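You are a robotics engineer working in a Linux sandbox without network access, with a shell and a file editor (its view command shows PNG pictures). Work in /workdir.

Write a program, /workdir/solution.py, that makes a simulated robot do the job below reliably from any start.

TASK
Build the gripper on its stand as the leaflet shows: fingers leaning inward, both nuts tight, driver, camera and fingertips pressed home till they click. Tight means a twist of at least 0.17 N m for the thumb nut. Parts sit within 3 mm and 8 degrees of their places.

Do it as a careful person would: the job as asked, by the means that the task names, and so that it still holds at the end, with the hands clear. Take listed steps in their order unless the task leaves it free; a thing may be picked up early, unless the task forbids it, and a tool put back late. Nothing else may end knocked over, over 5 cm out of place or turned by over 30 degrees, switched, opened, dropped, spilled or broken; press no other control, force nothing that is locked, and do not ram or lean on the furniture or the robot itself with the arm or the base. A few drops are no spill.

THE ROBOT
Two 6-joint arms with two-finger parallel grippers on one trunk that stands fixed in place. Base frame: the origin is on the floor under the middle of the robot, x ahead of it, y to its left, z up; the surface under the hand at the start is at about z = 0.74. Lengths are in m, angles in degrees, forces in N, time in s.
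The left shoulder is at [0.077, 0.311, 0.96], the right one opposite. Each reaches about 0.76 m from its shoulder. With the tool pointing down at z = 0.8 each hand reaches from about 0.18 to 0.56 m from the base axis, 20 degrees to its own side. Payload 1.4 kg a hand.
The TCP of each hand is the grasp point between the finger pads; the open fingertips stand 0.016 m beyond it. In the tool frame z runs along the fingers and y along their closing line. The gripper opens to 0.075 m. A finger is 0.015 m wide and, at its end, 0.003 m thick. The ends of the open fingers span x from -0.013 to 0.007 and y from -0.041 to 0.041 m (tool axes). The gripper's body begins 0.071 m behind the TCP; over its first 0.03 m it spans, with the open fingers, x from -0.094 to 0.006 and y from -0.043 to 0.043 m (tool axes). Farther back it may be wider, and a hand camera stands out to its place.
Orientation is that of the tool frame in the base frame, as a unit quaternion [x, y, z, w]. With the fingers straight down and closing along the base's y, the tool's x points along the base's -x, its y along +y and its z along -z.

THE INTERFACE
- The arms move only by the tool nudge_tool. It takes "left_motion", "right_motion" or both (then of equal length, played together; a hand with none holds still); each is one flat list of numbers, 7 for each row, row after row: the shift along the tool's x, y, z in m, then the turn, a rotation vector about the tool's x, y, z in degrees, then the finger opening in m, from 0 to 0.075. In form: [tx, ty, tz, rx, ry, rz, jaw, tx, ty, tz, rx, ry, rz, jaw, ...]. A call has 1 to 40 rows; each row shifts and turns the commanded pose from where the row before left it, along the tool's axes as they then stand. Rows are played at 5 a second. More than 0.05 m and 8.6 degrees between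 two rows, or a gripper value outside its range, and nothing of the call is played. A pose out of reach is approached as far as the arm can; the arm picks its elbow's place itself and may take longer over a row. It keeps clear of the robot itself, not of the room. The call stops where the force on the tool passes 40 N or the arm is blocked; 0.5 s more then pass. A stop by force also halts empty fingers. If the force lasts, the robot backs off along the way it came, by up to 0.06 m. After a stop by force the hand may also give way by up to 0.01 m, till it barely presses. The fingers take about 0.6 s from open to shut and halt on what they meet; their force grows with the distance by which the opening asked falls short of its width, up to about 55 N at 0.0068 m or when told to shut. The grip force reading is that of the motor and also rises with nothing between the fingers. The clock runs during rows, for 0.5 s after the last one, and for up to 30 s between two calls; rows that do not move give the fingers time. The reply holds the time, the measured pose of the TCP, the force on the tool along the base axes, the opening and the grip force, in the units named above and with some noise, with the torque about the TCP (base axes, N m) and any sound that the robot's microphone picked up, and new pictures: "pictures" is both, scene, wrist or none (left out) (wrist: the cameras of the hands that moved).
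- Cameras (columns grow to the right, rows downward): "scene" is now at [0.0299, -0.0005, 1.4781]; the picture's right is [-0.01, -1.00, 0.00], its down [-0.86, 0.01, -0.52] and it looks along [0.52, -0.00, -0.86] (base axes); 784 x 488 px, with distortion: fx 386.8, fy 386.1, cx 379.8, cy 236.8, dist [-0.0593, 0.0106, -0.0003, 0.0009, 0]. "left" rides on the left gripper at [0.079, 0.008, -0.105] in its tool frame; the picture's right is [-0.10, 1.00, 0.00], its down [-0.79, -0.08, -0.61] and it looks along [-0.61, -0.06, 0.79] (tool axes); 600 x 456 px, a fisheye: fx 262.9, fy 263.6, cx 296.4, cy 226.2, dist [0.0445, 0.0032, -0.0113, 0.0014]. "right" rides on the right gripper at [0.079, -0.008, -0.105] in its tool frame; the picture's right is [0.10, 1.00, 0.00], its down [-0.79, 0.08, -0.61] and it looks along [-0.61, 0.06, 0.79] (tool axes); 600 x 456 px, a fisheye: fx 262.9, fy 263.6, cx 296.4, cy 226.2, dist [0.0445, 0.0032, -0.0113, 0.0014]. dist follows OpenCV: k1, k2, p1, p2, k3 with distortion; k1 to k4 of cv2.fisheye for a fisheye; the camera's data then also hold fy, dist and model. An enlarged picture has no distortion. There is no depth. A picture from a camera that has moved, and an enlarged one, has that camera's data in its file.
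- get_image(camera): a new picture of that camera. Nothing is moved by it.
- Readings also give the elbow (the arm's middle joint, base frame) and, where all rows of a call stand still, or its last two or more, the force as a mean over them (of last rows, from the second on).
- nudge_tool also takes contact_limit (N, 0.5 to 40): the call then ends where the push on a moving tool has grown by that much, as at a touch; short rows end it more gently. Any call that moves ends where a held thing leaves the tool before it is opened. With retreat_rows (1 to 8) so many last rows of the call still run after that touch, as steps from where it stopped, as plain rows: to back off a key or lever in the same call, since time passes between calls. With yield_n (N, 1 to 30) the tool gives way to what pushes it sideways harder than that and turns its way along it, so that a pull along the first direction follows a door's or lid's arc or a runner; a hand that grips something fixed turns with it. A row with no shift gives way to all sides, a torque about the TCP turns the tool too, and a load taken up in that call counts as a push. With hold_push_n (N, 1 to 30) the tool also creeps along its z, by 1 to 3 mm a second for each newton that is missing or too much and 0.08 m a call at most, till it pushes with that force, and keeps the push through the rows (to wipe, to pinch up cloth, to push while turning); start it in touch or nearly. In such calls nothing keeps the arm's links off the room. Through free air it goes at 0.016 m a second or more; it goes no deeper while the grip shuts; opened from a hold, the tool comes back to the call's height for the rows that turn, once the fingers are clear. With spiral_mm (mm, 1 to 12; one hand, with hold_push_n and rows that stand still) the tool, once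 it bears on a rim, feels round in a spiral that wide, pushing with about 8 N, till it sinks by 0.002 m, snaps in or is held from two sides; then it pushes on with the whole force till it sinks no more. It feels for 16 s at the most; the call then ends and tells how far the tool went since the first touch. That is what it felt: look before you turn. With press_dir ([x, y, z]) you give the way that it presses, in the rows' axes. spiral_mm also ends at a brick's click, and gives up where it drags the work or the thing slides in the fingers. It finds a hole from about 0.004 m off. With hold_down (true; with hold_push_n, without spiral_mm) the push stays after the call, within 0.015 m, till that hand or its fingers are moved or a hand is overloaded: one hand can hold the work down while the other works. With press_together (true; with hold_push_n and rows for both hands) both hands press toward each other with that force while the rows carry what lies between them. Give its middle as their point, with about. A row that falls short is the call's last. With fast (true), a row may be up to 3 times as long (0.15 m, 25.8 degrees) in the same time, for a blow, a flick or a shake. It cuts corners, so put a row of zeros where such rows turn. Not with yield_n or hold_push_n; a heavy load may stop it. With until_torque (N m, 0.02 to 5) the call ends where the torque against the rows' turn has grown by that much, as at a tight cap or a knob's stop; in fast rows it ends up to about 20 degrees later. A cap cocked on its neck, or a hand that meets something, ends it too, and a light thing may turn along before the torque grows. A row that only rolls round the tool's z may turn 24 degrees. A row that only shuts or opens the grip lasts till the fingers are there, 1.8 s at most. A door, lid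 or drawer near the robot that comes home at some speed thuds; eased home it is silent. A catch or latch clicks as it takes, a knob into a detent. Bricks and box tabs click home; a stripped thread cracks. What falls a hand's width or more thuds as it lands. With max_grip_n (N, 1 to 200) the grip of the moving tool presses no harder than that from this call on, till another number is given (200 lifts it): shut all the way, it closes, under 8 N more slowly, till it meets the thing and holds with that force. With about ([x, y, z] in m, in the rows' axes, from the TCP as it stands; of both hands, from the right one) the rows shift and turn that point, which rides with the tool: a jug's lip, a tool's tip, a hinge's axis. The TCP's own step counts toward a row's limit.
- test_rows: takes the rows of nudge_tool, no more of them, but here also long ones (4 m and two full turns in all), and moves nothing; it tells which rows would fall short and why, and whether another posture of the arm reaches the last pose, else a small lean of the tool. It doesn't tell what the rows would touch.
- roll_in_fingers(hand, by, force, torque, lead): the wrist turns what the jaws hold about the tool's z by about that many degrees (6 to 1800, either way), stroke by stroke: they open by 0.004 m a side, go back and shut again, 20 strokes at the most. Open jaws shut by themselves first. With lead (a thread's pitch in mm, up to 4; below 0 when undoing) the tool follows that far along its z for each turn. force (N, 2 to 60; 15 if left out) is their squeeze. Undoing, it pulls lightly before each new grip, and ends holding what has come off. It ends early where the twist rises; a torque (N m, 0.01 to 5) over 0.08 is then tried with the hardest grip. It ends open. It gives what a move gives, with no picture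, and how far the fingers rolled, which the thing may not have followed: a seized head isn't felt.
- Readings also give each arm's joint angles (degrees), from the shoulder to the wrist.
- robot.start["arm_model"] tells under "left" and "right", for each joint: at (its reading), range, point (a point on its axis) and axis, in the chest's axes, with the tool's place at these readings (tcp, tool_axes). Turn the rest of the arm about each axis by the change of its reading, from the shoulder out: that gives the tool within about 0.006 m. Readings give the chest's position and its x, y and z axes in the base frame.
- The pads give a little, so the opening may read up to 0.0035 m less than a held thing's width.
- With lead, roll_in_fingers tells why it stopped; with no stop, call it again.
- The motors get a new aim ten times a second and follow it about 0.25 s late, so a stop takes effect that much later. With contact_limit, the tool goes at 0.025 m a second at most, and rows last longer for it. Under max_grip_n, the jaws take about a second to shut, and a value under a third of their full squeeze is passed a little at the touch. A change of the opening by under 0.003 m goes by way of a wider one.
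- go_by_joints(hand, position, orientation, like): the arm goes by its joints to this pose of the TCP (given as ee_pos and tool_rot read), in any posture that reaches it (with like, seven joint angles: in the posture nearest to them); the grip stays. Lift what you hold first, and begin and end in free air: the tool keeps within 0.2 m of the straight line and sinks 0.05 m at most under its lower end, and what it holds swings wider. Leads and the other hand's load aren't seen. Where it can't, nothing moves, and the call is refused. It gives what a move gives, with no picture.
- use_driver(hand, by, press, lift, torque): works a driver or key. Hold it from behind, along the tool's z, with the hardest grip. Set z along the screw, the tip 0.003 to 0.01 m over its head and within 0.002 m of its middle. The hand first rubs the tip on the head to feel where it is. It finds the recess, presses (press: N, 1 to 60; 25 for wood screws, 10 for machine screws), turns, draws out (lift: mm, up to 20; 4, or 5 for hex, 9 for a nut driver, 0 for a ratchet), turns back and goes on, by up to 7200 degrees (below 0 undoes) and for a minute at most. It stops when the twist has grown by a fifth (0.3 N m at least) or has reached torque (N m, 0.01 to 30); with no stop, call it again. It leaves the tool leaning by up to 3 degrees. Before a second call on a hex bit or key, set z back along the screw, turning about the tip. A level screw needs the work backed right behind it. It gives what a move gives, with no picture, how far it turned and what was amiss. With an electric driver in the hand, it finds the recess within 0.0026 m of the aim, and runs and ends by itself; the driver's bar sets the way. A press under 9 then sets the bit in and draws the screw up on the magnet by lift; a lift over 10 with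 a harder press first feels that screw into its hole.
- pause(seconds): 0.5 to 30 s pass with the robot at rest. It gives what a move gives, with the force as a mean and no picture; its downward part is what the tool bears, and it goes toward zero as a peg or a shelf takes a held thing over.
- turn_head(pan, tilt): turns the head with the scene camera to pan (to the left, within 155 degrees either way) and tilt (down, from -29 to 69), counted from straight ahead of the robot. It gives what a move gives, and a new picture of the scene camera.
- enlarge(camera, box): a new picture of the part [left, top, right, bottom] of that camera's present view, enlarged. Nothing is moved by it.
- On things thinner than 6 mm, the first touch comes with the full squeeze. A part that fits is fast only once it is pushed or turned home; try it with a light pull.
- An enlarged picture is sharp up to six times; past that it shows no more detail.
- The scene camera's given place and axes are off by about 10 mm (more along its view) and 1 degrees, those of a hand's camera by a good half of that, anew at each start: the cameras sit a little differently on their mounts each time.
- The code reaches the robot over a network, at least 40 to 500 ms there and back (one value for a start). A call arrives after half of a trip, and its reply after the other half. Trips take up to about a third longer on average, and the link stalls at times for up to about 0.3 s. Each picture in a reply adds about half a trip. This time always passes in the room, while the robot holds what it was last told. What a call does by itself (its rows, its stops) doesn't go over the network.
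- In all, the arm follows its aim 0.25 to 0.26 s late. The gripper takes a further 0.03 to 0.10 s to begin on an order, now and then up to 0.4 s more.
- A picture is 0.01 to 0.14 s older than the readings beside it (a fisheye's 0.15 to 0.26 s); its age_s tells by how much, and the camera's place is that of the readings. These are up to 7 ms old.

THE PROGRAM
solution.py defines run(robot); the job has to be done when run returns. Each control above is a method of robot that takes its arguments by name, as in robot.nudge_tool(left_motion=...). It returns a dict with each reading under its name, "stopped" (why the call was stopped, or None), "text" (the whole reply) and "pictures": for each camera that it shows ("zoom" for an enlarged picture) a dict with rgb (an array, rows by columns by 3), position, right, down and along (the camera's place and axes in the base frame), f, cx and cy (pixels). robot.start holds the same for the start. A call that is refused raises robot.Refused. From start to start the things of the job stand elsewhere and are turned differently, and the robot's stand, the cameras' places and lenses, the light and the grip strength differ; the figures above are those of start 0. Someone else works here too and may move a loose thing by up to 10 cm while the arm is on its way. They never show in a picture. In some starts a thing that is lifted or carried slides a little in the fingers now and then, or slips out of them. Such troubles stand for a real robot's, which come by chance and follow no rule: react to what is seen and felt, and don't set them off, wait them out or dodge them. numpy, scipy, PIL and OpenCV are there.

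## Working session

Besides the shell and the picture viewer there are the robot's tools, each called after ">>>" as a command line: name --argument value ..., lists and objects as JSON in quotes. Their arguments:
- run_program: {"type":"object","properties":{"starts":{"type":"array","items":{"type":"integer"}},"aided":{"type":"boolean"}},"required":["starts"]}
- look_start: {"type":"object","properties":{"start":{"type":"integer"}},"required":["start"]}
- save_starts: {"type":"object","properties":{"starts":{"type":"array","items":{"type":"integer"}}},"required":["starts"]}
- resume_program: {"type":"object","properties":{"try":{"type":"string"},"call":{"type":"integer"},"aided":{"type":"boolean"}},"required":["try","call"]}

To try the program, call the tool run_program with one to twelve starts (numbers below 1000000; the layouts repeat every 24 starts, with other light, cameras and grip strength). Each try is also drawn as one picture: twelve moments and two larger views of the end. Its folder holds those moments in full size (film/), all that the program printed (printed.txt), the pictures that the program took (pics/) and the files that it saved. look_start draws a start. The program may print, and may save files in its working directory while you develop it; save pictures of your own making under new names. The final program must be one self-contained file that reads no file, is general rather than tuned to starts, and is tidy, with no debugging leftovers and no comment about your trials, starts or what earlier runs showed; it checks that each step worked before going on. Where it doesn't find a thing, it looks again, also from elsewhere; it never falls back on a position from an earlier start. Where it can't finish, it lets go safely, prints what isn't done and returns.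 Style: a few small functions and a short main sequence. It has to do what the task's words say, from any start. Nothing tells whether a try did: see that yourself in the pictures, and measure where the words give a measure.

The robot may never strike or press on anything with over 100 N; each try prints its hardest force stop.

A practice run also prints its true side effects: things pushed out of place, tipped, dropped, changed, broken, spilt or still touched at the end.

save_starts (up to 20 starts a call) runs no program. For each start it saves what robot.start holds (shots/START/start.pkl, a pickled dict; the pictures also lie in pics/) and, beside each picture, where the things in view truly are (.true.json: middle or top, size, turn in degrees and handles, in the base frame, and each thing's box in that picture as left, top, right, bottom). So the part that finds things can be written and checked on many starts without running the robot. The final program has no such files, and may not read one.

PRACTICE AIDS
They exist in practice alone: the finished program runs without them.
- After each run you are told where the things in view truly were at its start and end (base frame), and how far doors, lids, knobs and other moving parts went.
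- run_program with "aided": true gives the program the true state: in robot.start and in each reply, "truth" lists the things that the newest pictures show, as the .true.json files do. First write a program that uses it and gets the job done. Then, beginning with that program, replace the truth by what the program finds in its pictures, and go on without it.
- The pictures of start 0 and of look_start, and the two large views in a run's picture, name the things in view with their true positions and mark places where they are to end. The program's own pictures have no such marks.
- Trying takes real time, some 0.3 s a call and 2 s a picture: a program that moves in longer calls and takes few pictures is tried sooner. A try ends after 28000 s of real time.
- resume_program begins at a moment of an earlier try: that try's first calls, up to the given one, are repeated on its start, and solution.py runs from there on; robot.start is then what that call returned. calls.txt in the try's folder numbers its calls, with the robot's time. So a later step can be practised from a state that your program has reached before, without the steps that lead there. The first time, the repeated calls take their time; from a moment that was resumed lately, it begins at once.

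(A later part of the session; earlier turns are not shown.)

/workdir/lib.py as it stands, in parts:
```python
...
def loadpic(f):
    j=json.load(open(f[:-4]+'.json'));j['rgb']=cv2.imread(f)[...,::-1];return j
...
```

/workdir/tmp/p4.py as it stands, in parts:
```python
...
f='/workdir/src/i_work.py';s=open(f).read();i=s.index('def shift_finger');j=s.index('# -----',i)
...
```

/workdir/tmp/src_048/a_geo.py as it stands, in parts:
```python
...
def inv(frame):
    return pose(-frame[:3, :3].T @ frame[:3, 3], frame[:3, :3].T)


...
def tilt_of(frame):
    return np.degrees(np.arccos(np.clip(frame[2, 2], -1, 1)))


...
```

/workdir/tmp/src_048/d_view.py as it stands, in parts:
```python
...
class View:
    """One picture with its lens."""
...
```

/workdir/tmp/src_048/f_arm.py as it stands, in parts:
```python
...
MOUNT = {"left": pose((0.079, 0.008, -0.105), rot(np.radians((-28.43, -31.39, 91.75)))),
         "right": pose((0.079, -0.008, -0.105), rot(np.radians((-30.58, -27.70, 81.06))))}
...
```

>>> run_program --starts '[154,155,156,157,158,159,160,161,162,163,164,165]'

```text
start 154: the program ran to its end; ended at 1851 s after 643 calls; force stops 0; side effects: none; picture: runs/048_start154/film.png
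truly, at the start (base frame, m): gear motor middle [0.339, 0.053, 0.772], turned -79.0 degrees; guide channel middle [0.342, 0.196, 0.748], turned -87.0 degrees; pinion middle [0.275, 0.063, 0.751], turned -54.0 degrees; slotted cover middle [0.324, -0.096, 0.744], turned 64.0 degrees; toothed slider middle [0.421, 0.157, 0.757], turned -9.0 degrees; gripper finger middle [0.511, -0.375, 0.774], turned -124.0 degrees; toothed slider middle [0.431, 0.376, 0.757], turned 57.0 degrees; gripper finger middle [0.334, -0.437, 0.774], turned 97.0 degrees; motor driver middle [0.33, 0.324, 0.756], turned -29.0 degrees; thumb nut middle [0.611, -0.033, 0.747], turned 67.0 degrees; rubber fingertip middle [0.563, -0.293, 0.753], turned 64.0 degrees; thumb nut middle [0.434, -0.236, 0.747], turned 42.0 degrees; rubber fingertip middle [0.298, -0.238, 0.753], turned -142.0 degrees; palm camera middle [0.52, 0.101, 0.754], turned 16.0 degrees
truly, at the end (base frame, m): gear motor middle [0.485, -0.1, 0.798], turned -50.0 degrees; guide channel middle [0.485, -0.099, 0.818], turned -90.0 degrees; pinion middle [0.485, -0.1, 0.826], turned 148.0 degrees; slotted cover middle [0.485, -0.1, 0.83], turned 90.0 degrees; toothed slider middle [0.485, -0.118, 0.833], turned -91.0 degrees; gripper finger middle [0.486, -0.069, 0.87], turned 89.0 degrees; gripper finger middle [0.485, -0.131, 0.87], turned -92.0 degrees; motor driver middle [0.485, -0.063, 0.783], turned -90.0 degrees; thumb nut middle [0.485, -0.034, 0.841], turned -1.0 degrees; rubber fingertip middle [0.486, -0.121, 0.903], turned 88.0 degrees; thumb nut middle [0.485, -0.166, 0.841], turned 50.0 degrees; rubber fingertip middle [0.486, -0.079, 0.903], turned -92.0 degrees; palm camera middle [0.439, -0.1, 0.799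], turned 90.0 degrees
trouble: the nut is not where it was
The gripper is built.

start 155: the program ran to its end; ended at 2232 s after 713 calls; force stops 0; side effects: none; picture: runs/048_start155/film.png
truly, at the start (base frame, m): gear motor middle [0.342, 0.156, 0.772], turned -70.0 degrees; guide channel middle [0.479, 0.228, 0.748], turned -45.0 degrees; pinion middle [0.363, -0.07, 0.751], turned -2.0 degrees; slotted cover middle [0.391, -0.304, 0.744], turned 33.0 degrees; toothed slider middle [0.524, 0.361, 0.757], turned 136.0 degrees; gripper finger middle [0.569, -0.268, 0.774], turned 96.0 degrees; toothed slider middle [0.384, 0.024, 0.757], turned -80.0 degrees; gripper finger middle [0.544, -0.359, 0.774], turned 68.0 degrees; motor driver middle [0.587, 0.049, 0.756], turned 137.0 degrees; thumb nut middle [0.634, -0.103, 0.747], turned -81.0 degrees; rubber fingertip middle [0.635, -0.063, 0.753], turned 81.0 degrees; thumb nut middle [0.407, -0.122, 0.747], turned 73.0 degrees; rubber fingertip middle [0.556, -0.431, 0.753], turned 128.0 degrees; palm camera middle [0.318, 0.034, 0.754], turned 147.0 degrees
truly, at the end (base frame, m): gear motor middle [0.535, -0.1, 0.798], turned -112.0 degrees; guide channel middle [0.535, -0.1, 0.818], turned 90.0 degrees; pinion middle [0.535, -0.1, 0.826], turned 81.0 degrees; slotted cover middle [0.535, -0.1, 0.83], turned -90.0 degrees; toothed slider middle [0.535, -0.082, 0.833], turned 90.0 degrees; gripper finger middle [0.536, -0.069, 0.87], turned 90.0 degrees; toothed slider middle [0.535, -0.118, 0.833], turned -90.0 degrees; gripper finger middle [0.536, -0.131, 0.87], turned -90.0 degrees; motor driver middle [0.535, -0.063, 0.783], turned 90.0 degrees; thumb nut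 middle [0.535, -0.034, 0.841], turned -67.0 degrees; rubber fingertip middle [0.535, -0.079, 0.903], turned 89.0 degrees; thumb nut middle [0.535, -0.166, 0.841], turned 125.0 degrees; rubber fingertip middle [0.536, -0.121, 0.903], turned 89.0 degrees; palm camera middle [0.489, -0.1, 0.799], turned 90.0 degrees
The gripper is built.

start 156: the program ran to its end; ended at 1852 s after 617 calls; force stops 0; side effects: none; picture: runs/048_start156/film.png
truly, at the start (base frame, m): gear motor middle [0.592, -0.006, 0.772], turned -17.0 degrees; guide channel middle [0.335, 0.337, 0.748], turned -105.0 degrees; pinion middle [0.349, 0.124, 0.751], turned -9.0 degrees; slotted cover middle [0.365, -0.242, 0.744], turned 89.0 degrees; toothed slider middle [0.436, 0.202, 0.757], turned -176.0 degrees; gripper finger middle [0.525, -0.409, 0.774], turned 104.0 degrees; toothed slider middle [0.481, 0.311, 0.757], turned 48.0 degrees; gripper finger middle [0.447, -0.296, 0.774], turned 115.0 degrees; motor driver middle [0.306, 0.193, 0.756], turned -27.0 degrees; thumb nut middle [0.396, 0.103, 0.747], turned 52.0 degrees; rubber fingertip middle [0.514, -0.324, 0.753], turned -63.0 degrees; thumb nut middle [0.377, -0.1, 0.747], turned 120.0 degrees; rubber fingertip middle [0.493, -0.201, 0.753], turned 110.0 degrees; palm camera middle [0.484, 0.093, 0.754], turned -107.0 degrees
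truly, at the end (base frame, m): gear motor middle [0.485, -0.05, 0.798], turned -66.0 degrees; guide channel middle [0.485, -0.05, 0.818], turned 90.0 degrees; pinion middle [0.485, -0.05, 0.826], turned -27.0 degrees; slotted cover middle [0.485, -0.05, 0.83], turned 90.0 degrees; toothed slider middle [0.485, -0.068, 0.833], turned -91.0 degrees; gripper finger middle [0.485, -0.081, 0.87], turned -91.0 degrees; gripper finger middle [0.486, -0.019, 0.87], turned 90.0 degrees; motor driver middle [0.485, -0.013, 0.783], turned -90.0 degrees; thumb nut middle [0.485, 0.016, 0.841], turned 15.0 degrees; rubber fingertip middle [0.486, -0.029, 0.903], turned -91.0 degrees; thumb nut middle [0.485, -0.116, 0.841], turned -93.0 degrees; rubber fingertip middle [0.485, -0.071, 0.903], turned 88.0 degrees; palm camera middle [0.439, -0.05, 0.799], turned -90.0 degrees
trouble: the fingertip is not where it was
The gripper is built.

start 157: the program ran to its end; ended at 1823 s after 628 calls; force stops 0; side effects: none; picture: runs/048_start157/film.png
truly, at the start (base frame, m): gear motor middle [0.269, 0.117, 0.772], turned 75.0 degrees; guide channel middle [0.257, 0.243, 0.748], turned 51.0 degrees; pinion middle [0.533, -0.078, 0.751], turned 150.0 degrees; slotted cover middle [0.43, -0.412, 0.744], turned -178.0 degrees; toothed slider middle [0.272, -0.078, 0.757], turned 85.0 degrees; gripper finger middle [0.293, -0.242, 0.774], turned -153.0 degrees; toothed slider middle [0.578, 0.175, 0.757], turned 175.0 degrees; gripper finger middle [0.412, -0.3, 0.774], turned 120.0 degrees; motor driver middle [0.488, 0.114, 0.756], turned 29.0 degrees; thumb nut middle [0.348, -0.534, 0.747], turned 49.0 degrees; rubber fingertip middle [0.508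, -0.252, 0.753], turned -12.0 degrees; thumb nut middle [0.233, -0.311, 0.747], turned 138.0 degrees; rubber fingertip middle [0.303, -0.334, 0.753], turned 151.0 degrees; palm camera middle [0.404, 0.282, 0.754], turned -49.0 degrees
truly, at the end (base frame, m): gear motor middle [0.435, -0.1, 0.798], turned 62.0 degrees; guide channel middle [0.435, -0.1, 0.818], turned 90.0 degrees; pinion middle [0.435, -0.1, 0.826], turned -27.0 degrees; slotted cover middle [0.435, -0.1, 0.83], turned -90.0 degrees; toothed slider middle [0.435, -0.119, 0.833], turned -90.0 degrees; gripper finger middle [0.435, -0.068, 0.87], turned 90.0 degrees; gripper finger middle [0.436, -0.132, 0.87], turned -90.0 degrees; motor driver middle [0.435, -0.063, 0.783], turned -90.0 degrees; thumb nut middle [0.435, -0.166, 0.841], turned -68.0 degrees; rubber fingertip middle [0.436, -0.121, 0.903], turned 90.0 degrees; thumb nut middle [0.435, -0.034, 0.841], turned -81.0 degrees; rubber fingertip middle [0.434, -0.077, 0.903], turned 90.0 degrees; palm camera middle [0.389, -0.1, 0.799], turned 89.0 degrees
trouble: the camera does not go into its seat
The gripper is built.

start 158: the program ran to its end; ended at 1903 s after 645 calls; force stops 0; side effects: none; picture: runs/048_start158/film.png
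truly, at the start (base frame, m): gear motor middle [0.38, 0.124, 0.772], turned 174.0 degrees; guide channel middle [0.512, 0.445, 0.748], turned 85.0 degrees; pinion middle [0.326, 0.165, 0.751], turned -132.0 degrees; slotted cover middle [0.317, -0.324, 0.744], turned 74.0 degrees; toothed slider middle [0.319, 0.285, 0.757], turned 109.0 degrees; gripper finger middle [0.373, -0.195, 0.774], turned 81.0 degrees; toothed slider middle [0.403, 0.539, 0.757], turned -15.0 degrees; gripper finger middle [0.525, -0.168, 0.774], turned 84.0 degrees; motor driver middle [0.311, -0.021, 0.756], turned -86.0 degrees; thumb nut middle [0.592, -0.202, 0.747], turned 15.0 degrees; rubber fingertip middle [0.458, -0.066, 0.753], turned 146.0 degrees; thumb nut middle [0.568, 0.08, 0.747], turned -21.0 degrees; rubber fingertip middle [0.391, -0.255, 0.753], turned 23.0 degrees; palm camera middle [0.454, 0.259, 0.754], turned -45.0 degrees
truly, at the end (base frame, m): gear motor middle [0.485, 0.05, 0.798], turned 112.0 degrees; guide channel middle [0.485, 0.05, 0.818], turned -90.0 degrees; pinion middle [0.485, 0.05, 0.826], turned -170.0 degrees; slotted cover middle [0.485, 0.05, 0.83], turned 90.0 degrees; toothed slider middle [0.486, 0.068, 0.833], turned 89.0 degrees; gripper finger middle [0.486, 0.019, 0.87], turned -90.0 degrees; toothed slider middle [0.486, 0.032, 0.833], turned -90.0 degrees; gripper finger middle [0.486, 0.081, 0.87], turned 89.0 degrees; motor driver middle [0.485, 0.087, 0.783], turned -90.0 degrees; thumb nut middle [0.485, -0.016, 0.841], turned 19.0 degrees; rubber fingertip middle [0.486, 0.071, 0.903], turned 88.0 degrees; thumb nut middle [0.485, 0.116, 0.841], turned -61.0 degrees; rubber fingertip middle [0.486, 0.029, 0.903],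 turned 90.0 degrees; palm camera middle [0.439, 0.05, 0.799], turned -90.0 degrees
trouble: the slider is not where it was
The gripper is built.

start 159: the program ran to its end; ended at 1903 s after 624 calls; force stops 0; side effects: none; picture: runs/048_start159/film.png
truly, at the start (base frame, m): gear motor middle [0.409, 0.206, 0.772], turned 122.0 degrees; guide channel middle [0.326, 0.416, 0.748], turned -35.0 degrees; pinion middle [0.494, 0.203, 0.751], turned -78.0 degrees; slotted cover middle [0.343, -0.245, 0.744], turned 168.0 degrees; toothed slider middle [0.333, 0.048, 0.757], turned 178.0 degrees; gripper finger middle [0.532, -0.335, 0.774], turned -23.0 degrees; toothed slider middle [0.547, 0.427, 0.757], turned 155.0 degrees; gripper finger middle [0.433, -0.161, 0.774], turned 39.0 degrees; motor driver middle [0.346, 0.125, 0.756], turned -16.0 degrees; thumb nut middle [0.618, 0.066, 0.747], turned -71.0 degrees; rubber fingertip middle [0.306, -0.04, 0.753], turned -80.0 degrees; thumb nut middle [0.555, -0.403, 0.747], turned -60.0 degrees; rubber fingertip middle [0.483, -0.095, 0.753], turned 56.0 degrees; palm camera middle [0.463, 0.272, 0.754], turned 114.0 degrees
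truly, at the end (base frame, m): gear motor middle [0.485, 0.05, 0.798], turned 31.0 degrees; guide channel middle [0.485, 0.05, 0.818], turned -90.0 degrees; pinion middle [0.485, 0.05, 0.826], turned 46.0 degrees; slotted cover middle [0.485, 0.05, 0.83], turned 90.0 degrees; toothed slider middle [0.485, 0.033, 0.833], turned -90.0 degrees; gripper finger middle [0.486, 0.02, 0.87], turned -90.0 degrees; toothed slider middle [0.486, 0.068, 0.833], turned 89.0 degrees; gripper finger middle [0.486, 0.083, 0.87], turned 89.0 degrees; motor driver middle [0.485, 0.087, 0.783], turned -90.0 degrees; thumb nut middle [0.485, 0.116, 0.841], turned -153.0 degrees; rubber fingertip middle [0.486, 0.075, 0.904], turned 88.0 degrees; thumb nut middle [0.485, -0.016, 0.841], turned -102.0 degrees; rubber fingertip middle [0.486, 0.03, 0.903], turned 90.0 degrees; palm camera middle [0.486, 0.33, 0.754], turned 111.0 degrees
trouble: the grip missed the nut
trouble: the camera is not where it was
trouble: no camera is in sight and within reach
trouble: no camera is in sight and within reach
trouble: no camera is in sight and within reach
trouble: no camera is in sight and within reach
trouble: no camera is in sight and within reach
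trouble: no camera is in sight and within reach
trouble: no camera is in sight and within reach
Given up, as no camera is in sight and within reach. Not done: camera, centring.

start 160: the program ran to its end; ended at 2079 s after 615 calls; force stops 0; side effects: none; picture: runs/048_start160/film.png
truly, at the start (base frame, m): gear motor middle [0.541, 0.453, 0.772], turned 91.0 degrees; guide channel middle [0.336, 0.371, 0.748], turned -86.0 degrees; pinion middle [0.501, -0.126, 0.751], turned 89.0 degrees; slotted cover middle [0.408, -0.463, 0.744], turned -48.0 degrees; toothed slider middle [0.287, 0.001, 0.757], turned 1.0 degrees; gripper finger middle [0.525, -0.23, 0.774], turned 157.0 degrees; toothed slider middle [0.334, 0.12, 0.757], turned 21.0 degrees; gripper finger middle [0.691, -0.311, 0.774], turned -34.0 degrees; motor driver middle [0.577, 0.042, 0.756], turned -39.0 degrees; thumb nut middle [0.307, -0.149, 0.747], turned 110.0 degrees; rubber fingertip middle [0.613, 0.151, 0.753], turned 177.0 degrees; thumb nut middle [0.556, -0.306, 0.747], turned 10.0 degrees; rubber fingertip middle [0.351, -0.156, 0.753], turned -91.0 degrees; palm camera middle [0.361, -0.013, 0.754], turned 29.0 degrees
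truly, at the end (base frame, m): gear motor middle [0.485, 0.0, 0.798], turned 44.0 degrees; guide channel middle [0.485, 0.0, 0.818], turned 90.0 degrees; pinion middle [0.485, 0.0, 0.826], turned 154.0 degrees; slotted cover middle [0.485, 0.0, 0.83], turned 90.0 degrees; toothed slider middle [0.485, -0.018, 0.833], turned -91.0 degrees; gripper finger middle [0.485, -0.031, 0.87], turned -91.0 degrees; gripper finger middle [0.486, 0.031, 0.87], turned 88.0 degrees; motor driver middle [0.485, 0.037, 0.783], turned -90.0 degrees; thumb nut middle [0.485, -0.066, 0.841], turned 151.0 degrees; rubber fingertip middle [0.486, 0.021, 0.903], turned 88.0 degrees; thumb nut middle [0.485, 0.066, 0.841], turned 16.0 degrees; rubber fingertip middle [0.485, -0.021, 0.903], turned -91.0 degrees; palm camera middle [0.439, 0.0, 0.799], turned 90.0 degrees
trouble: the pinion is not where it was
The gripper is built.

start 161: the program ran to its end; ended at 1997 s after 613 calls; force stops 0; side effects: none; picture: runs/048_start161/film.png
truly, at the start (base frame, m): gear motor middle [0.469, 0.411, 0.772], turned -67.0 degrees; guide channel middle [0.39, 0.522, 0.748], turned -101.0 degrees; pinion middle [0.66, 0.383, 0.751], turned 99.0 degrees; slotted cover middle [0.336, -0.292, 0.744], turned -178.0 degrees; toothed slider middle [0.391, 0.347, 0.757], turned -147.0 degrees; gripper finger middle [0.351, -0.14, 0.774], turned 127.0 degrees; toothed slider middle [0.305, 0.363, 0.757], turned 133.0 degrees; gripper finger middle [0.374, 0.014, 0.774], turned -47.0 degrees; motor driver middle [0.364, 0.085, 0.756], turned 76.0 degrees; thumb nut middle [0.269, -0.024, 0.747], turned 32.0 degrees; rubber fingertip middle [0.512, -0.073, 0.753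], turned -156.0 degrees; thumb nut middle [0.493, -0.253, 0.747], turned -93.0 degrees; rubber fingertip middle [0.608, 0.091, 0.753], turned -60.0 degrees; palm camera middle [0.592, 0.19, 0.754], turned -92.0 degrees
truly, at the end (base frame, m): gear motor middle [0.485, 0.1, 0.798], turned 8.0 degrees; guide channel middle [0.485, 0.1, 0.818], turned 90.0 degrees; pinion middle [0.485, 0.1, 0.826], turned 117.0 degrees; slotted cover middle [0.484, 0.1, 0.83], turned -90.0 degrees; gripper finger middle [0.485, 0.132, 0.87], turned 90.0 degrees; toothed slider middle [0.485, 0.118, 0.833], turned 90.0 degrees; gripper finger middle [0.486, 0.069, 0.87], turned -90.0 degrees; motor driver middle [0.485, 0.137, 0.783], turned 90.0 degrees; thumb nut middle [0.485, 0.034, 0.841], turned 47.0 degrees; rubber fingertip middle [0.485, 0.123, 0.903], turned -90.0 degrees; thumb nut middle [0.485, 0.166, 0.841], turned -165.0 degrees; rubber fingertip middle [0.486, 0.079, 0.903], turned -90.0 degrees; palm camera middle [0.439, 0.1, 0.799], turned -91.0 degrees
The gripper is built.

start 162: the program ran to its end; ended at 1892 s after 612 calls; force stops 0; side effects: none; picture: runs/048_start162/film.png
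truly, at the start (base frame, m): gear motor middle [0.329, 0.197, 0.772], turned 44.0 degrees; guide channel middle [0.537, 0.081, 0.748], turned 175.0 degrees; pinion middle [0.618, -0.184, 0.751], turned -103.0 degrees; slotted cover middle [0.409, -0.305, 0.744], turned -74.0 degrees; toothed slider middle [0.356, 0.12, 0.757], turned 7.0 degrees; gripper finger middle [0.497, -0.316, 0.774], turned -177.0 degrees; toothed slider middle [0.358, -0.067, 0.757], turned -79.0 degrees; gripper finger middle [0.412, -0.146, 0.774], turned -89.0 degrees; motor driver middle [0.422, 0.043, 0.756], turned -24.0 degrees; thumb nut middle [0.544, -0.264, 0.747], turned 161.0 degrees; rubber fingertip middle [0.475, -0.511, 0.753], turned 57.0 degrees; thumb nut middle [0.309, -0.263, 0.747], turned -93.0 degrees; rubber fingertip middle [0.473, -0.416, 0.753], turned 167.0 degrees; palm camera middle [0.452, 0.21, 0.754], turned -34.0 degrees
truly, at the end (base frame, m): gear motor middle [0.535, -0.1, 0.798], turned 2.0 degrees; guide channel middle [0.535, -0.1, 0.818], turned -90.0 degrees; pinion middle [0.535, -0.1, 0.826], turned -135.0 degrees; slotted cover middle [0.534, -0.1, 0.83], turned 90.0 degrees; gripper finger middle [0.536, -0.069, 0.87], turned 90.0 degrees; toothed slider middle [0.535, -0.118, 0.833], turned -90.0 degrees; gripper finger middle [0.536, -0.131, 0.87], turned -90.0 degrees; motor driver middle [0.535, -0.063, 0.783], turned 90.0 degrees; thumb nut middle [0.535, -0.166, 0.841], turned 97.0 degrees; rubber fingertip middle [0.536, -0.121, 0.903], turned 90.0 degrees; thumb nut middle [0.535, -0.034, 0.841], turned 3.0 degrees; rubber fingertip middle [0.535, -0.08, 0.903], turned -91.0 degrees; palm camera middle [0.489, -0.1, 0.799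], turned -90.0 degrees
The gripper is built.

start 163: the program ran to its end; ended at 2006 s after 748 calls; force stops 0; side effects: none; picture: runs/048_start163/film.png
truly, at the start (base frame, m): gear motor middle [0.468, -0.275, 0.772], turned -162.0 degrees; guide channel middle [0.441, 0.099, 0.748], turned -90.0 degrees; pinion middle [0.554, 0.174, 0.751], turned -115.0 degrees; slotted cover middle [0.337, -0.17, 0.744], turned 123.0 degrees; toothed slider middle [0.337, 0.004, 0.757], turned 154.0 degrees; gripper finger middle [0.625, -0.264, 0.774], turned -25.0 degrees; toothed slider middle [0.336, 0.119, 0.757], turned -169.0 degrees; gripper finger middle [0.512, -0.413, 0.774], turned -26.0 degrees; motor driver middle [0.586, -0.206, 0.756], turned 69.0 degrees; thumb nut middle [0.525, -0.281, 0.747], turned 126.0 degrees; rubber fingertip middle [0.577, 0.049, 0.753], turned 54.0 degrees; thumb nut middle [0.446, -0.444, 0.747], turned 82.0 degrees; rubber fingertip middle [0.413, -0.294, 0.753], turned -156.0 degrees; palm camera middle [0.46, 0.283, 0.754], turned -111.0 degrees
truly, at the end (base frame, m): gear motor middle [0.485, -0.099, 0.798], turned -164.0 degrees; guide channel middle [0.486, -0.1, 0.818], turned -90.0 degrees; pinion middle [0.485, -0.099, 0.826], turned -103.0 degrees; slotted cover middle [0.485, -0.1, 0.83], turned 90.0 degrees; toothed slider middle [0.486, -0.118, 0.833], turned -91.0 degrees; gripper finger middle [0.486, -0.068, 0.87], turned 89.0 degrees; gripper finger middle [0.486, -0.131, 0.87], turned -91.0 degrees; motor driver middle [0.485, -0.063, 0.783], turned 90.0 degrees; thumb nut middle [0.485, -0.166, 0.841], turned -101.0 degrees; rubber fingertip middle [0.486, -0.079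, 0.903], turned 88.0 degrees; thumb nut middle [0.485, -0.034, 0.841], turned 104.0 degrees; rubber fingertip middle [0.486, -0.121, 0.903], turned -91.0 degrees; palm camera middle [0.439, -0.1, 0.799], turned -90.0 degrees
trouble: the cover slipped out of the fingers
trouble: the fingertip is not where it was
The gripper is built.

start 164: the program ran to its end; ended at 648 s after 274 calls; force stops 0; side effects: gr cover is still touched; picture: runs/048_start164/film.png
truly, at the start (base frame, m): gear motor middle [0.343, 0.206, 0.772], turned 106.0 degrees; guide channel middle [0.413, 0.32, 0.748], turned -174.0 degrees; pinion middle [0.584, 0.126, 0.751], turned -78.0 degrees; slotted cover middle [0.322, -0.142, 0.744], turned -115.0 degrees; toothed slider middle [0.653, 0.287, 0.757], turned -91.0 degrees; gripper finger middle [0.653, -0.072, 0.774], turned -156.0 degrees; toothed slider middle [0.53, 0.235, 0.757], turned 36.0 degrees; gripper finger middle [0.531, -0.325, 0.774], turned -163.0 degrees; motor driver middle [0.296, 0.062, 0.756], turned -10.0 degrees; thumb nut middle [0.554, 0.012, 0.747], turned -81.0 degrees; rubber fingertip middle [0.597, -0.052, 0.753], turned 28.0 degrees; thumb nut middle [0.582, -0.098, 0.747], turned 61.0 degrees; rubber fingertip middle [0.438, -0.18, 0.753], turned 75.0 degrees; palm camera middle [0.479, 0.432, 0.754], turned -13.0 degrees
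truly, at the end (base frame, m): gear motor middle [0.485, 0.0, 0.798], turned 150.0 degrees; guide channel middle [0.485, 0.0, 0.818], turned 90.0 degrees; pinion middle [0.485, 0.0, 0.826], turned -92.0 degrees; slotted cover middle [0.488, -0.002, 0.937], turned -91.0 degrees; toothed slider middle [0.485, -0.017, 0.833], turned -90.0 degrees; gripper finger middle [0.653, -0.072, 0.774], turned -156.0 degrees; toothed slider middle [0.486, 0.016, 0.833], turned 90.0 degrees; gripper finger middle [0.531, -0.325, 0.774], turned -163.0 degrees; motor driver middle [0.485, 0.037, 0.783], turned -91.0 degrees; thumb nut middle [0.344, 0.031, 0.747], turned -114.0 degrees; rubber fingertip middle [0.597, -0.052, 0.753], turned 28.0 degrees; thumb nut middle [0.582, -0.098, 0.747], turned 61.0 degrees; rubber fingertip middle [0.438, -0.18, 0.753], turned 75.0 degrees; leaflet middle [0.796, -0.023, 0.873], turned -89.0 degrees
trouble: the cover does not go into its seat
trouble: there is no room on the mat
trouble: there is no room on the mat
trouble: there is no room on the mat
trouble: there is no room on the mat
trouble: there is no room on the mat
trouble: there is no room on the mat
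trouble: there is no room on the mat
Given up, as there is no room on the mat. Not done: cover, nut, nut, finger, finger, fingertip, fingertip, camera, centring.
trouble: there is no room on the mat
trouble: there is no room on the mat
trouble: there is no room on the mat
trouble: there is no room on the mat
trouble: there is no room on the mat
trouble: there is no room on the mat
trouble: there is no room on the mat
trouble: there is no room on the mat
The hands are not clear, as there is no room on the mat.

start 165: the program ran to its end; ended at 1945 s after 632 calls; force stops 2, the hardest at 44 N; side effects: none; picture: runs/048_start165/film.png
truly, at the start (base frame, m): gear motor middle [0.35, 0.393, 0.772], turned -89.0 degrees; guide channel middle [0.347, 0.498, 0.748], turned -147.0 degrees; pinion middle [0.344, 0.124, 0.751], turned 131.0 degrees; slotted cover middle [0.342, -0.226, 0.744], turned -61.0 degrees; toothed slider middle [0.521, 0.252, 0.757], turned 105.0 degrees; gripper finger middle [0.633, -0.105, 0.774], turned -103.0 degrees; toothed slider middle [0.416, 0.215, 0.757], turned -41.0 degrees; gripper finger middle [0.529, -0.316, 0.774], turned -36.0 degrees; motor driver middle [0.59, 0.33, 0.756], turned -41.0 degrees; thumb nut middle [0.574, 0.066, 0.747], turned 60.0 degrees; rubber fingertip middle [0.299, -0.066, 0.753], turned -155.0 degrees; thumb nut middle [0.573, -0.014, 0.747], turned 95.0 degrees; rubber fingertip middle [0.288, 0.062, 0.753], turned -126.0 degrees; palm camera middle [0.315, 0.269, 0.754], turned 15.0 degrees
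truly, at the end (base frame, m): gear motor middle [0.435, 0.05, 0.798], turned -176.0 degrees; guide channel middle [0.435, 0.05, 0.818], turned 90.0 degrees; pinion middle [0.435, 0.05, 0.826], turned -28.0 degrees; slotted cover middle [0.435, 0.05, 0.83], turned 90.0 degrees; toothed slider middle [0.436, 0.068, 0.833], turned 90.0 degrees; gripper finger middle [0.436, 0.082, 0.87], turned 90.0 degrees; toothed slider middle [0.435, 0.032, 0.833], turned -90.0 degrees; gripper finger middle [0.436, 0.019, 0.87], turned -90.0 degrees; motor driver middle [0.435, 0.087, 0.783], turned -90.0 degrees; thumb nut middle [0.435, -0.016, 0.841], turned -31.0 degrees; rubber fingertip middle [0.436, 0.029, 0.903], turned -91.0 degrees; thumb nut middle [0.435, 0.116, 0.841], turned 98.0 degrees; rubber fingertip middle [0.436, 0.073, 0.903], turned 89.0 degrees; palm camera middle [0.389, 0.05, 0.799], turned -90.0 degrees
trouble: stopped in row 6 (left hand): the force on the tool passed its limit at 43 N (the readings are from after the stop); the commanded pose is now the measured one
trouble: stopped in row 3 (left hand): the force on the tool passed its limit at 44 N (the readings are from after the stop); the commanded pose is now the measured one
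The gripper is built.
```

```bash
cd /workdir; ls runs/048_start159/pics | grep png | tail -75 | tr '\n' ' '; echo; ls runs/048_start164/pics | grep png | tail -45 | tr '\n' ' '; python - <<'E'
import cv2,numpy as np,glob
key=lambda f:int(f.split('/')[-1].split('_')[0])
fs=sorted(glob.glob('runs/048_start164/pics/*.png'),key=key)
sc=[f for f in fs if 'scene' in f][-1];i=fs.index(sc);rest=fs[i:]
pick=[rest[0],rest[1]]+[rest[k] for k in np.linspace(5,len(rest)-1,10).astype(int)]
ims=[cv2.putText(cv2.resize(cv2.imread(f),(480,420)),f.split('/')[-1],(5,20),0,.6,(0,255,255),2) for f in pick]
cv2.imwrite('tmp/m164.png',np.vstack([np.hstack(ims[k:k+4]) for k in (0,4,8)]))
E
```

```text
561_zoom.png 563_scene.png 564_zoom.png 565_scene.png 566_scene.png 567_zoom.png 569_left.png 570_left.png 571_left.png 572_left.png 574_left.png 575_zoom.png 577_zoom.png 579_zoom.png 581_zoom.png 583_zoom.png 585_zoom.png 587_zoom.png 589_zoom.png 591_zoom.png 593_zoom.png 595_zoom.png 597_zoom.png 601_zoom.png 604_scene.png 605_zoom.png 606_scene.png 607_scene.png 608_zoom.png 610_left.png 611_left.png 612_left.png 613_left.png 616_left.png 617_zoom.png 619_zoom.png 621_zoom.png 623_zoom.png 625_zoom.png 627_zoom.png 629_zoom.png 631_zoom.png 633_zoom.png 635_zoom.png 637_zoom.png 639_zoom.png 644_zoom.png 646_scene.png 647_zoom.png 648_scene.png 649_scene.png 650_zoom.png 651_left.png 654_scene.png 655_zoom.png 656_scene.png 657_zoom.png 658_scene.png 659_scene.png 660_zoom.png 661_scene.png 662_scene.png 663_zoom.png 664_scene.png 665_scene.png 666_zoom.png 667_scene.png 668_scene.png 669_zoom.png 670_scene.png 671_scene.png 672_zoom.png 673_scene.png 674_scene.png 675_zoom.png 
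216_zoom.png 218_zoom.png 221_zoom.png 223_zoom.png 225_zoom.png 227_scene.png 228_zoom.png 229_scene.png 230_zoom.png 231_scene.png 232_scene.png 233_zoom.png 235_left.png 236_left.png 237_left.png 238_left.png 240_left.png 242_zoom.png 244_zoom.png 246_zoom.png 248_zoom.png 250_zoom.png 252_zoom.png 255_zoom.png 257_zoom.png 260_zoom.png 262_zoom.png 265_zoom.png 267_zoom.png 269_zoom.png 272_zoom.png 274_zoom.png 276_zoom.png 280_zoom.png 282_zoom.png 284_zoom.png 286_zoom.png 288_zoom.png 291_zoom.png 293_zoom.png 296_zoom.png 298_zoom.png 301_zoom.png 303_zoom.png 305_zoom.png 
```

View /workdir/tmp/m164.png

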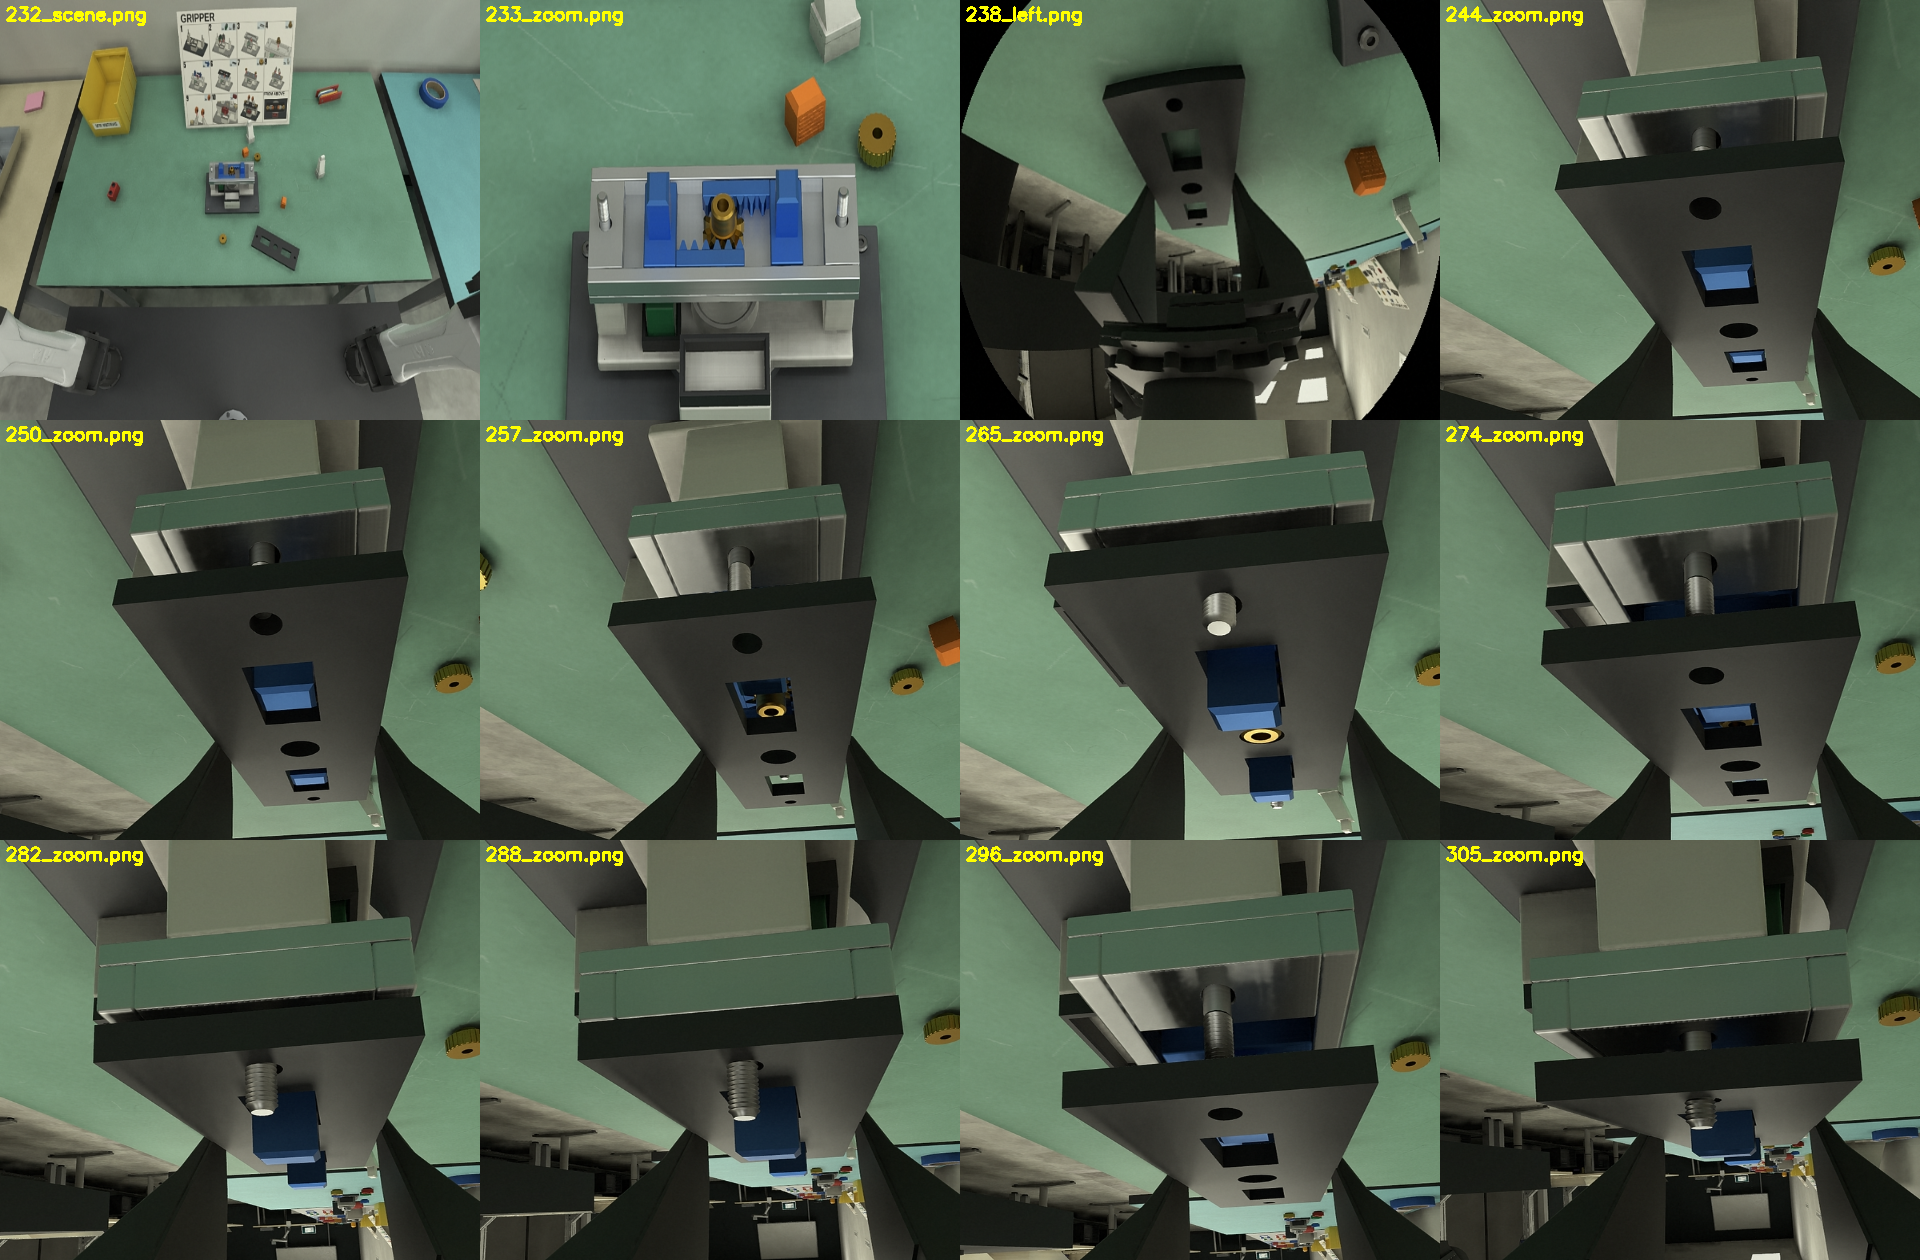

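View /workdir/runs/048_start159/film.png

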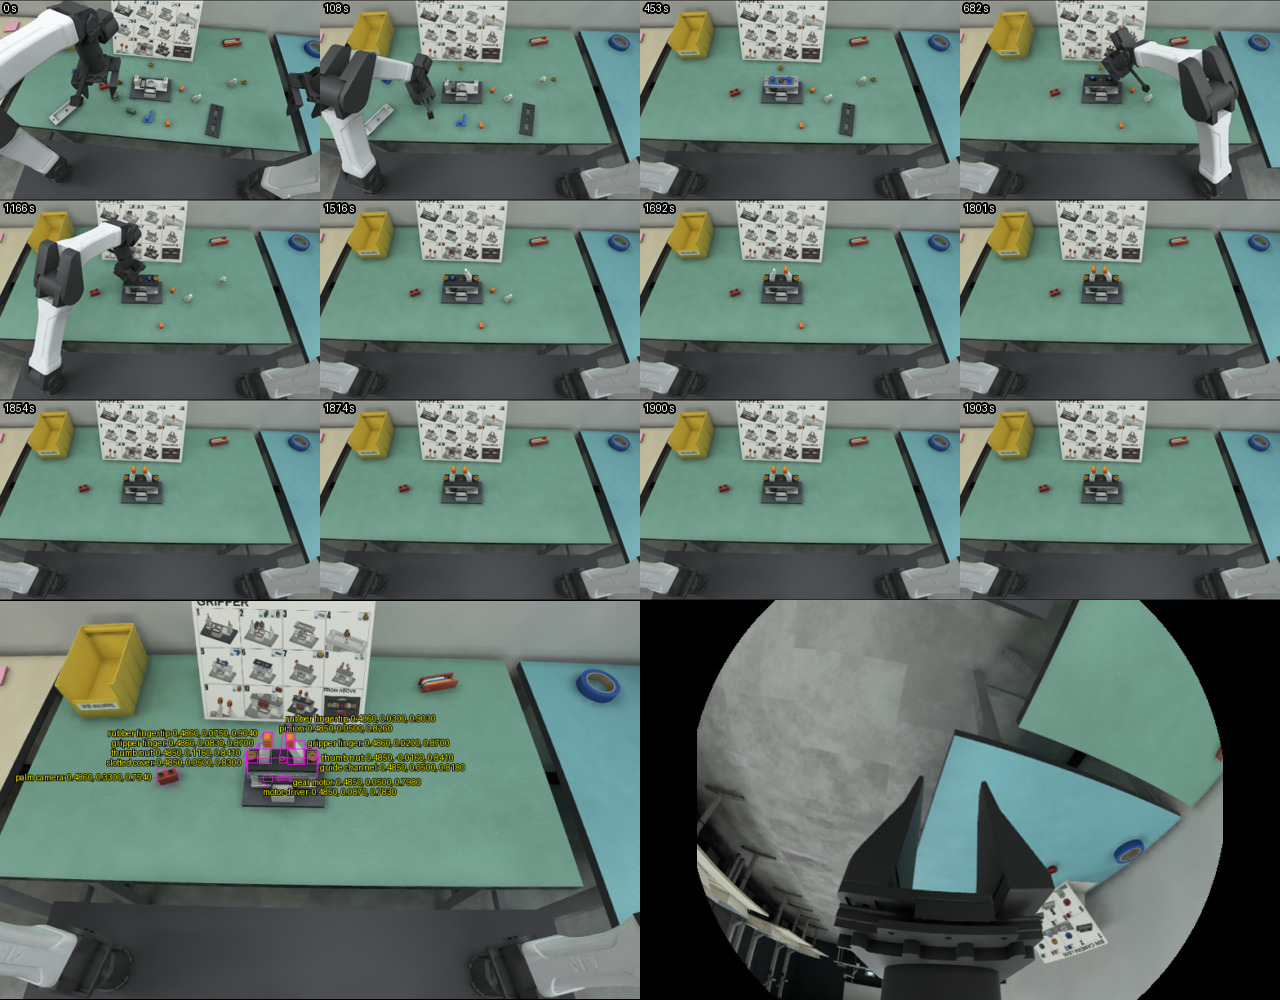

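```bash
cd /workdir && cat > t62.py <<'E'
exec(open('t33.py').read().split("if __name__")[0])
for n in (238,242,244,246,248,250,252,255,257,260,262,265,267,269,272,274,276,280,282,284,286,288,291,293,296,305):
    f=glob.glob(f'runs/048_start164/pics/{n}_*.png')[0];v=View(loadpic(f));print(n,v.told[:3,3]*1000,end=' | ')
    if n==238: print('tilt',tilt_of(-(v.told@inv(MOUNT['left']))))
print()
v=View(loadpic('runs/048_start164/pics/240_left.png'));print(tilt_of(-(v.told@inv(MOUNT['left']))))
import re,collections
rows=[]
for f in glob.glob('runs/0[234]*/out.txt'):
    if int(f[5:8])<26: continue
    cur=None
    for l in open(f):
        w=l.split()
        if len(w)>6 and w[2]=='=====': cur=[w[3],int(w[6]),0]
        elif cur and w[2:4]==['put','3']: cur[2]+=1
        elif cur and w[2:3]==['SEAT']: rows.append(cur);cur=None
        elif cur and 'TROUBLE' in l and 'seat' in l: rows.append(cur[:2]+[99]);cur=None
for k in ('cover','channel','camera','driver'):
    d=collections.defaultdict(list)
    for r in rows:
        if r[0]==k: d[r[1]//10*10].append(r[2])
    print(k,{p:(len(d[p]),sorted(d[p])[-4:]) for p in sorted(d)})
ims=[cv2.resize(cv2.imread(f'runs/048_start159/pics/{f}.png'),(640,420)) for f in ('651_left','654_scene','655_zoom')]
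cv2.imwrite('tmp/m159.png',np.hstack(ims))
E
python t62.py
```

```text
238 [378.5 -29.2 811.7] | tilt 28.666824447377408
242 [485.5 127.3 941.7] | 244 [491.5 126.9 914.2] | 246 [491.  125.1 914.5] | 248 [490.4 124.2 912.2] | 250 [491.6 124.6 912.2] | 252 [491.2 124.9 912.7] | 255 [490.4 123.8 920.1] | 257 [491.7 127.4 925.5] | 260 [490.3 125.6 922.4] | 262 [490.1 126.5 911. ] | 265 [490.9 125.9 898. ] | 267 [490.2 127.6 891.8] | 269 [490.4 130.3 883. ] | 272 [487.3 133.  898.3] | 274 [491.1 132.7 898. ] | 276 [491.5 133.2 891.8] | 280 [491.3 134.  876.4] | 282 [491.5 134.9 867.7] | 284 [490.8 134.7 862.4] | 286 [490.8 134.8 862.5] | 288 [490.9 135.  861.7] | 291 [491.8 136.2 885.9] | 293 [490.6 137.1 884.8] | 296 [490.6 137.7 883.4] | 305 [490.6 136.5 853.9] | 
27.580474719706363
cover {0: (11, [1, 1, 2, 6]), 10: (25, [4, 5, 7, 7]), 20: (18, [4, 4, 5, 6]), 30: (13, [2, 3, 3, 4]), 40: (6, [0, 1, 1, 1])}
channel {10: (16, [2, 2, 3, 6]), 20: (20, [3, 3, 3, 6]), 30: (35, [6, 8, 99, 99]), 40: (7, [1, 2, 2, 4])}
camera {30: (20, [1, 2, 5, 5]), 40: (45, [1, 2, 4, 4])}
driver {0: (6, [0, 0, 0, 0]), 10: (35, [0, 0, 1, 1]), 20: (22, [0, 1, 2, 2]), 30: (12, [0, 0, 0, 0]), 40: (4, [0, 0, 0, 3]), 50: (2, [0, 99])}
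```

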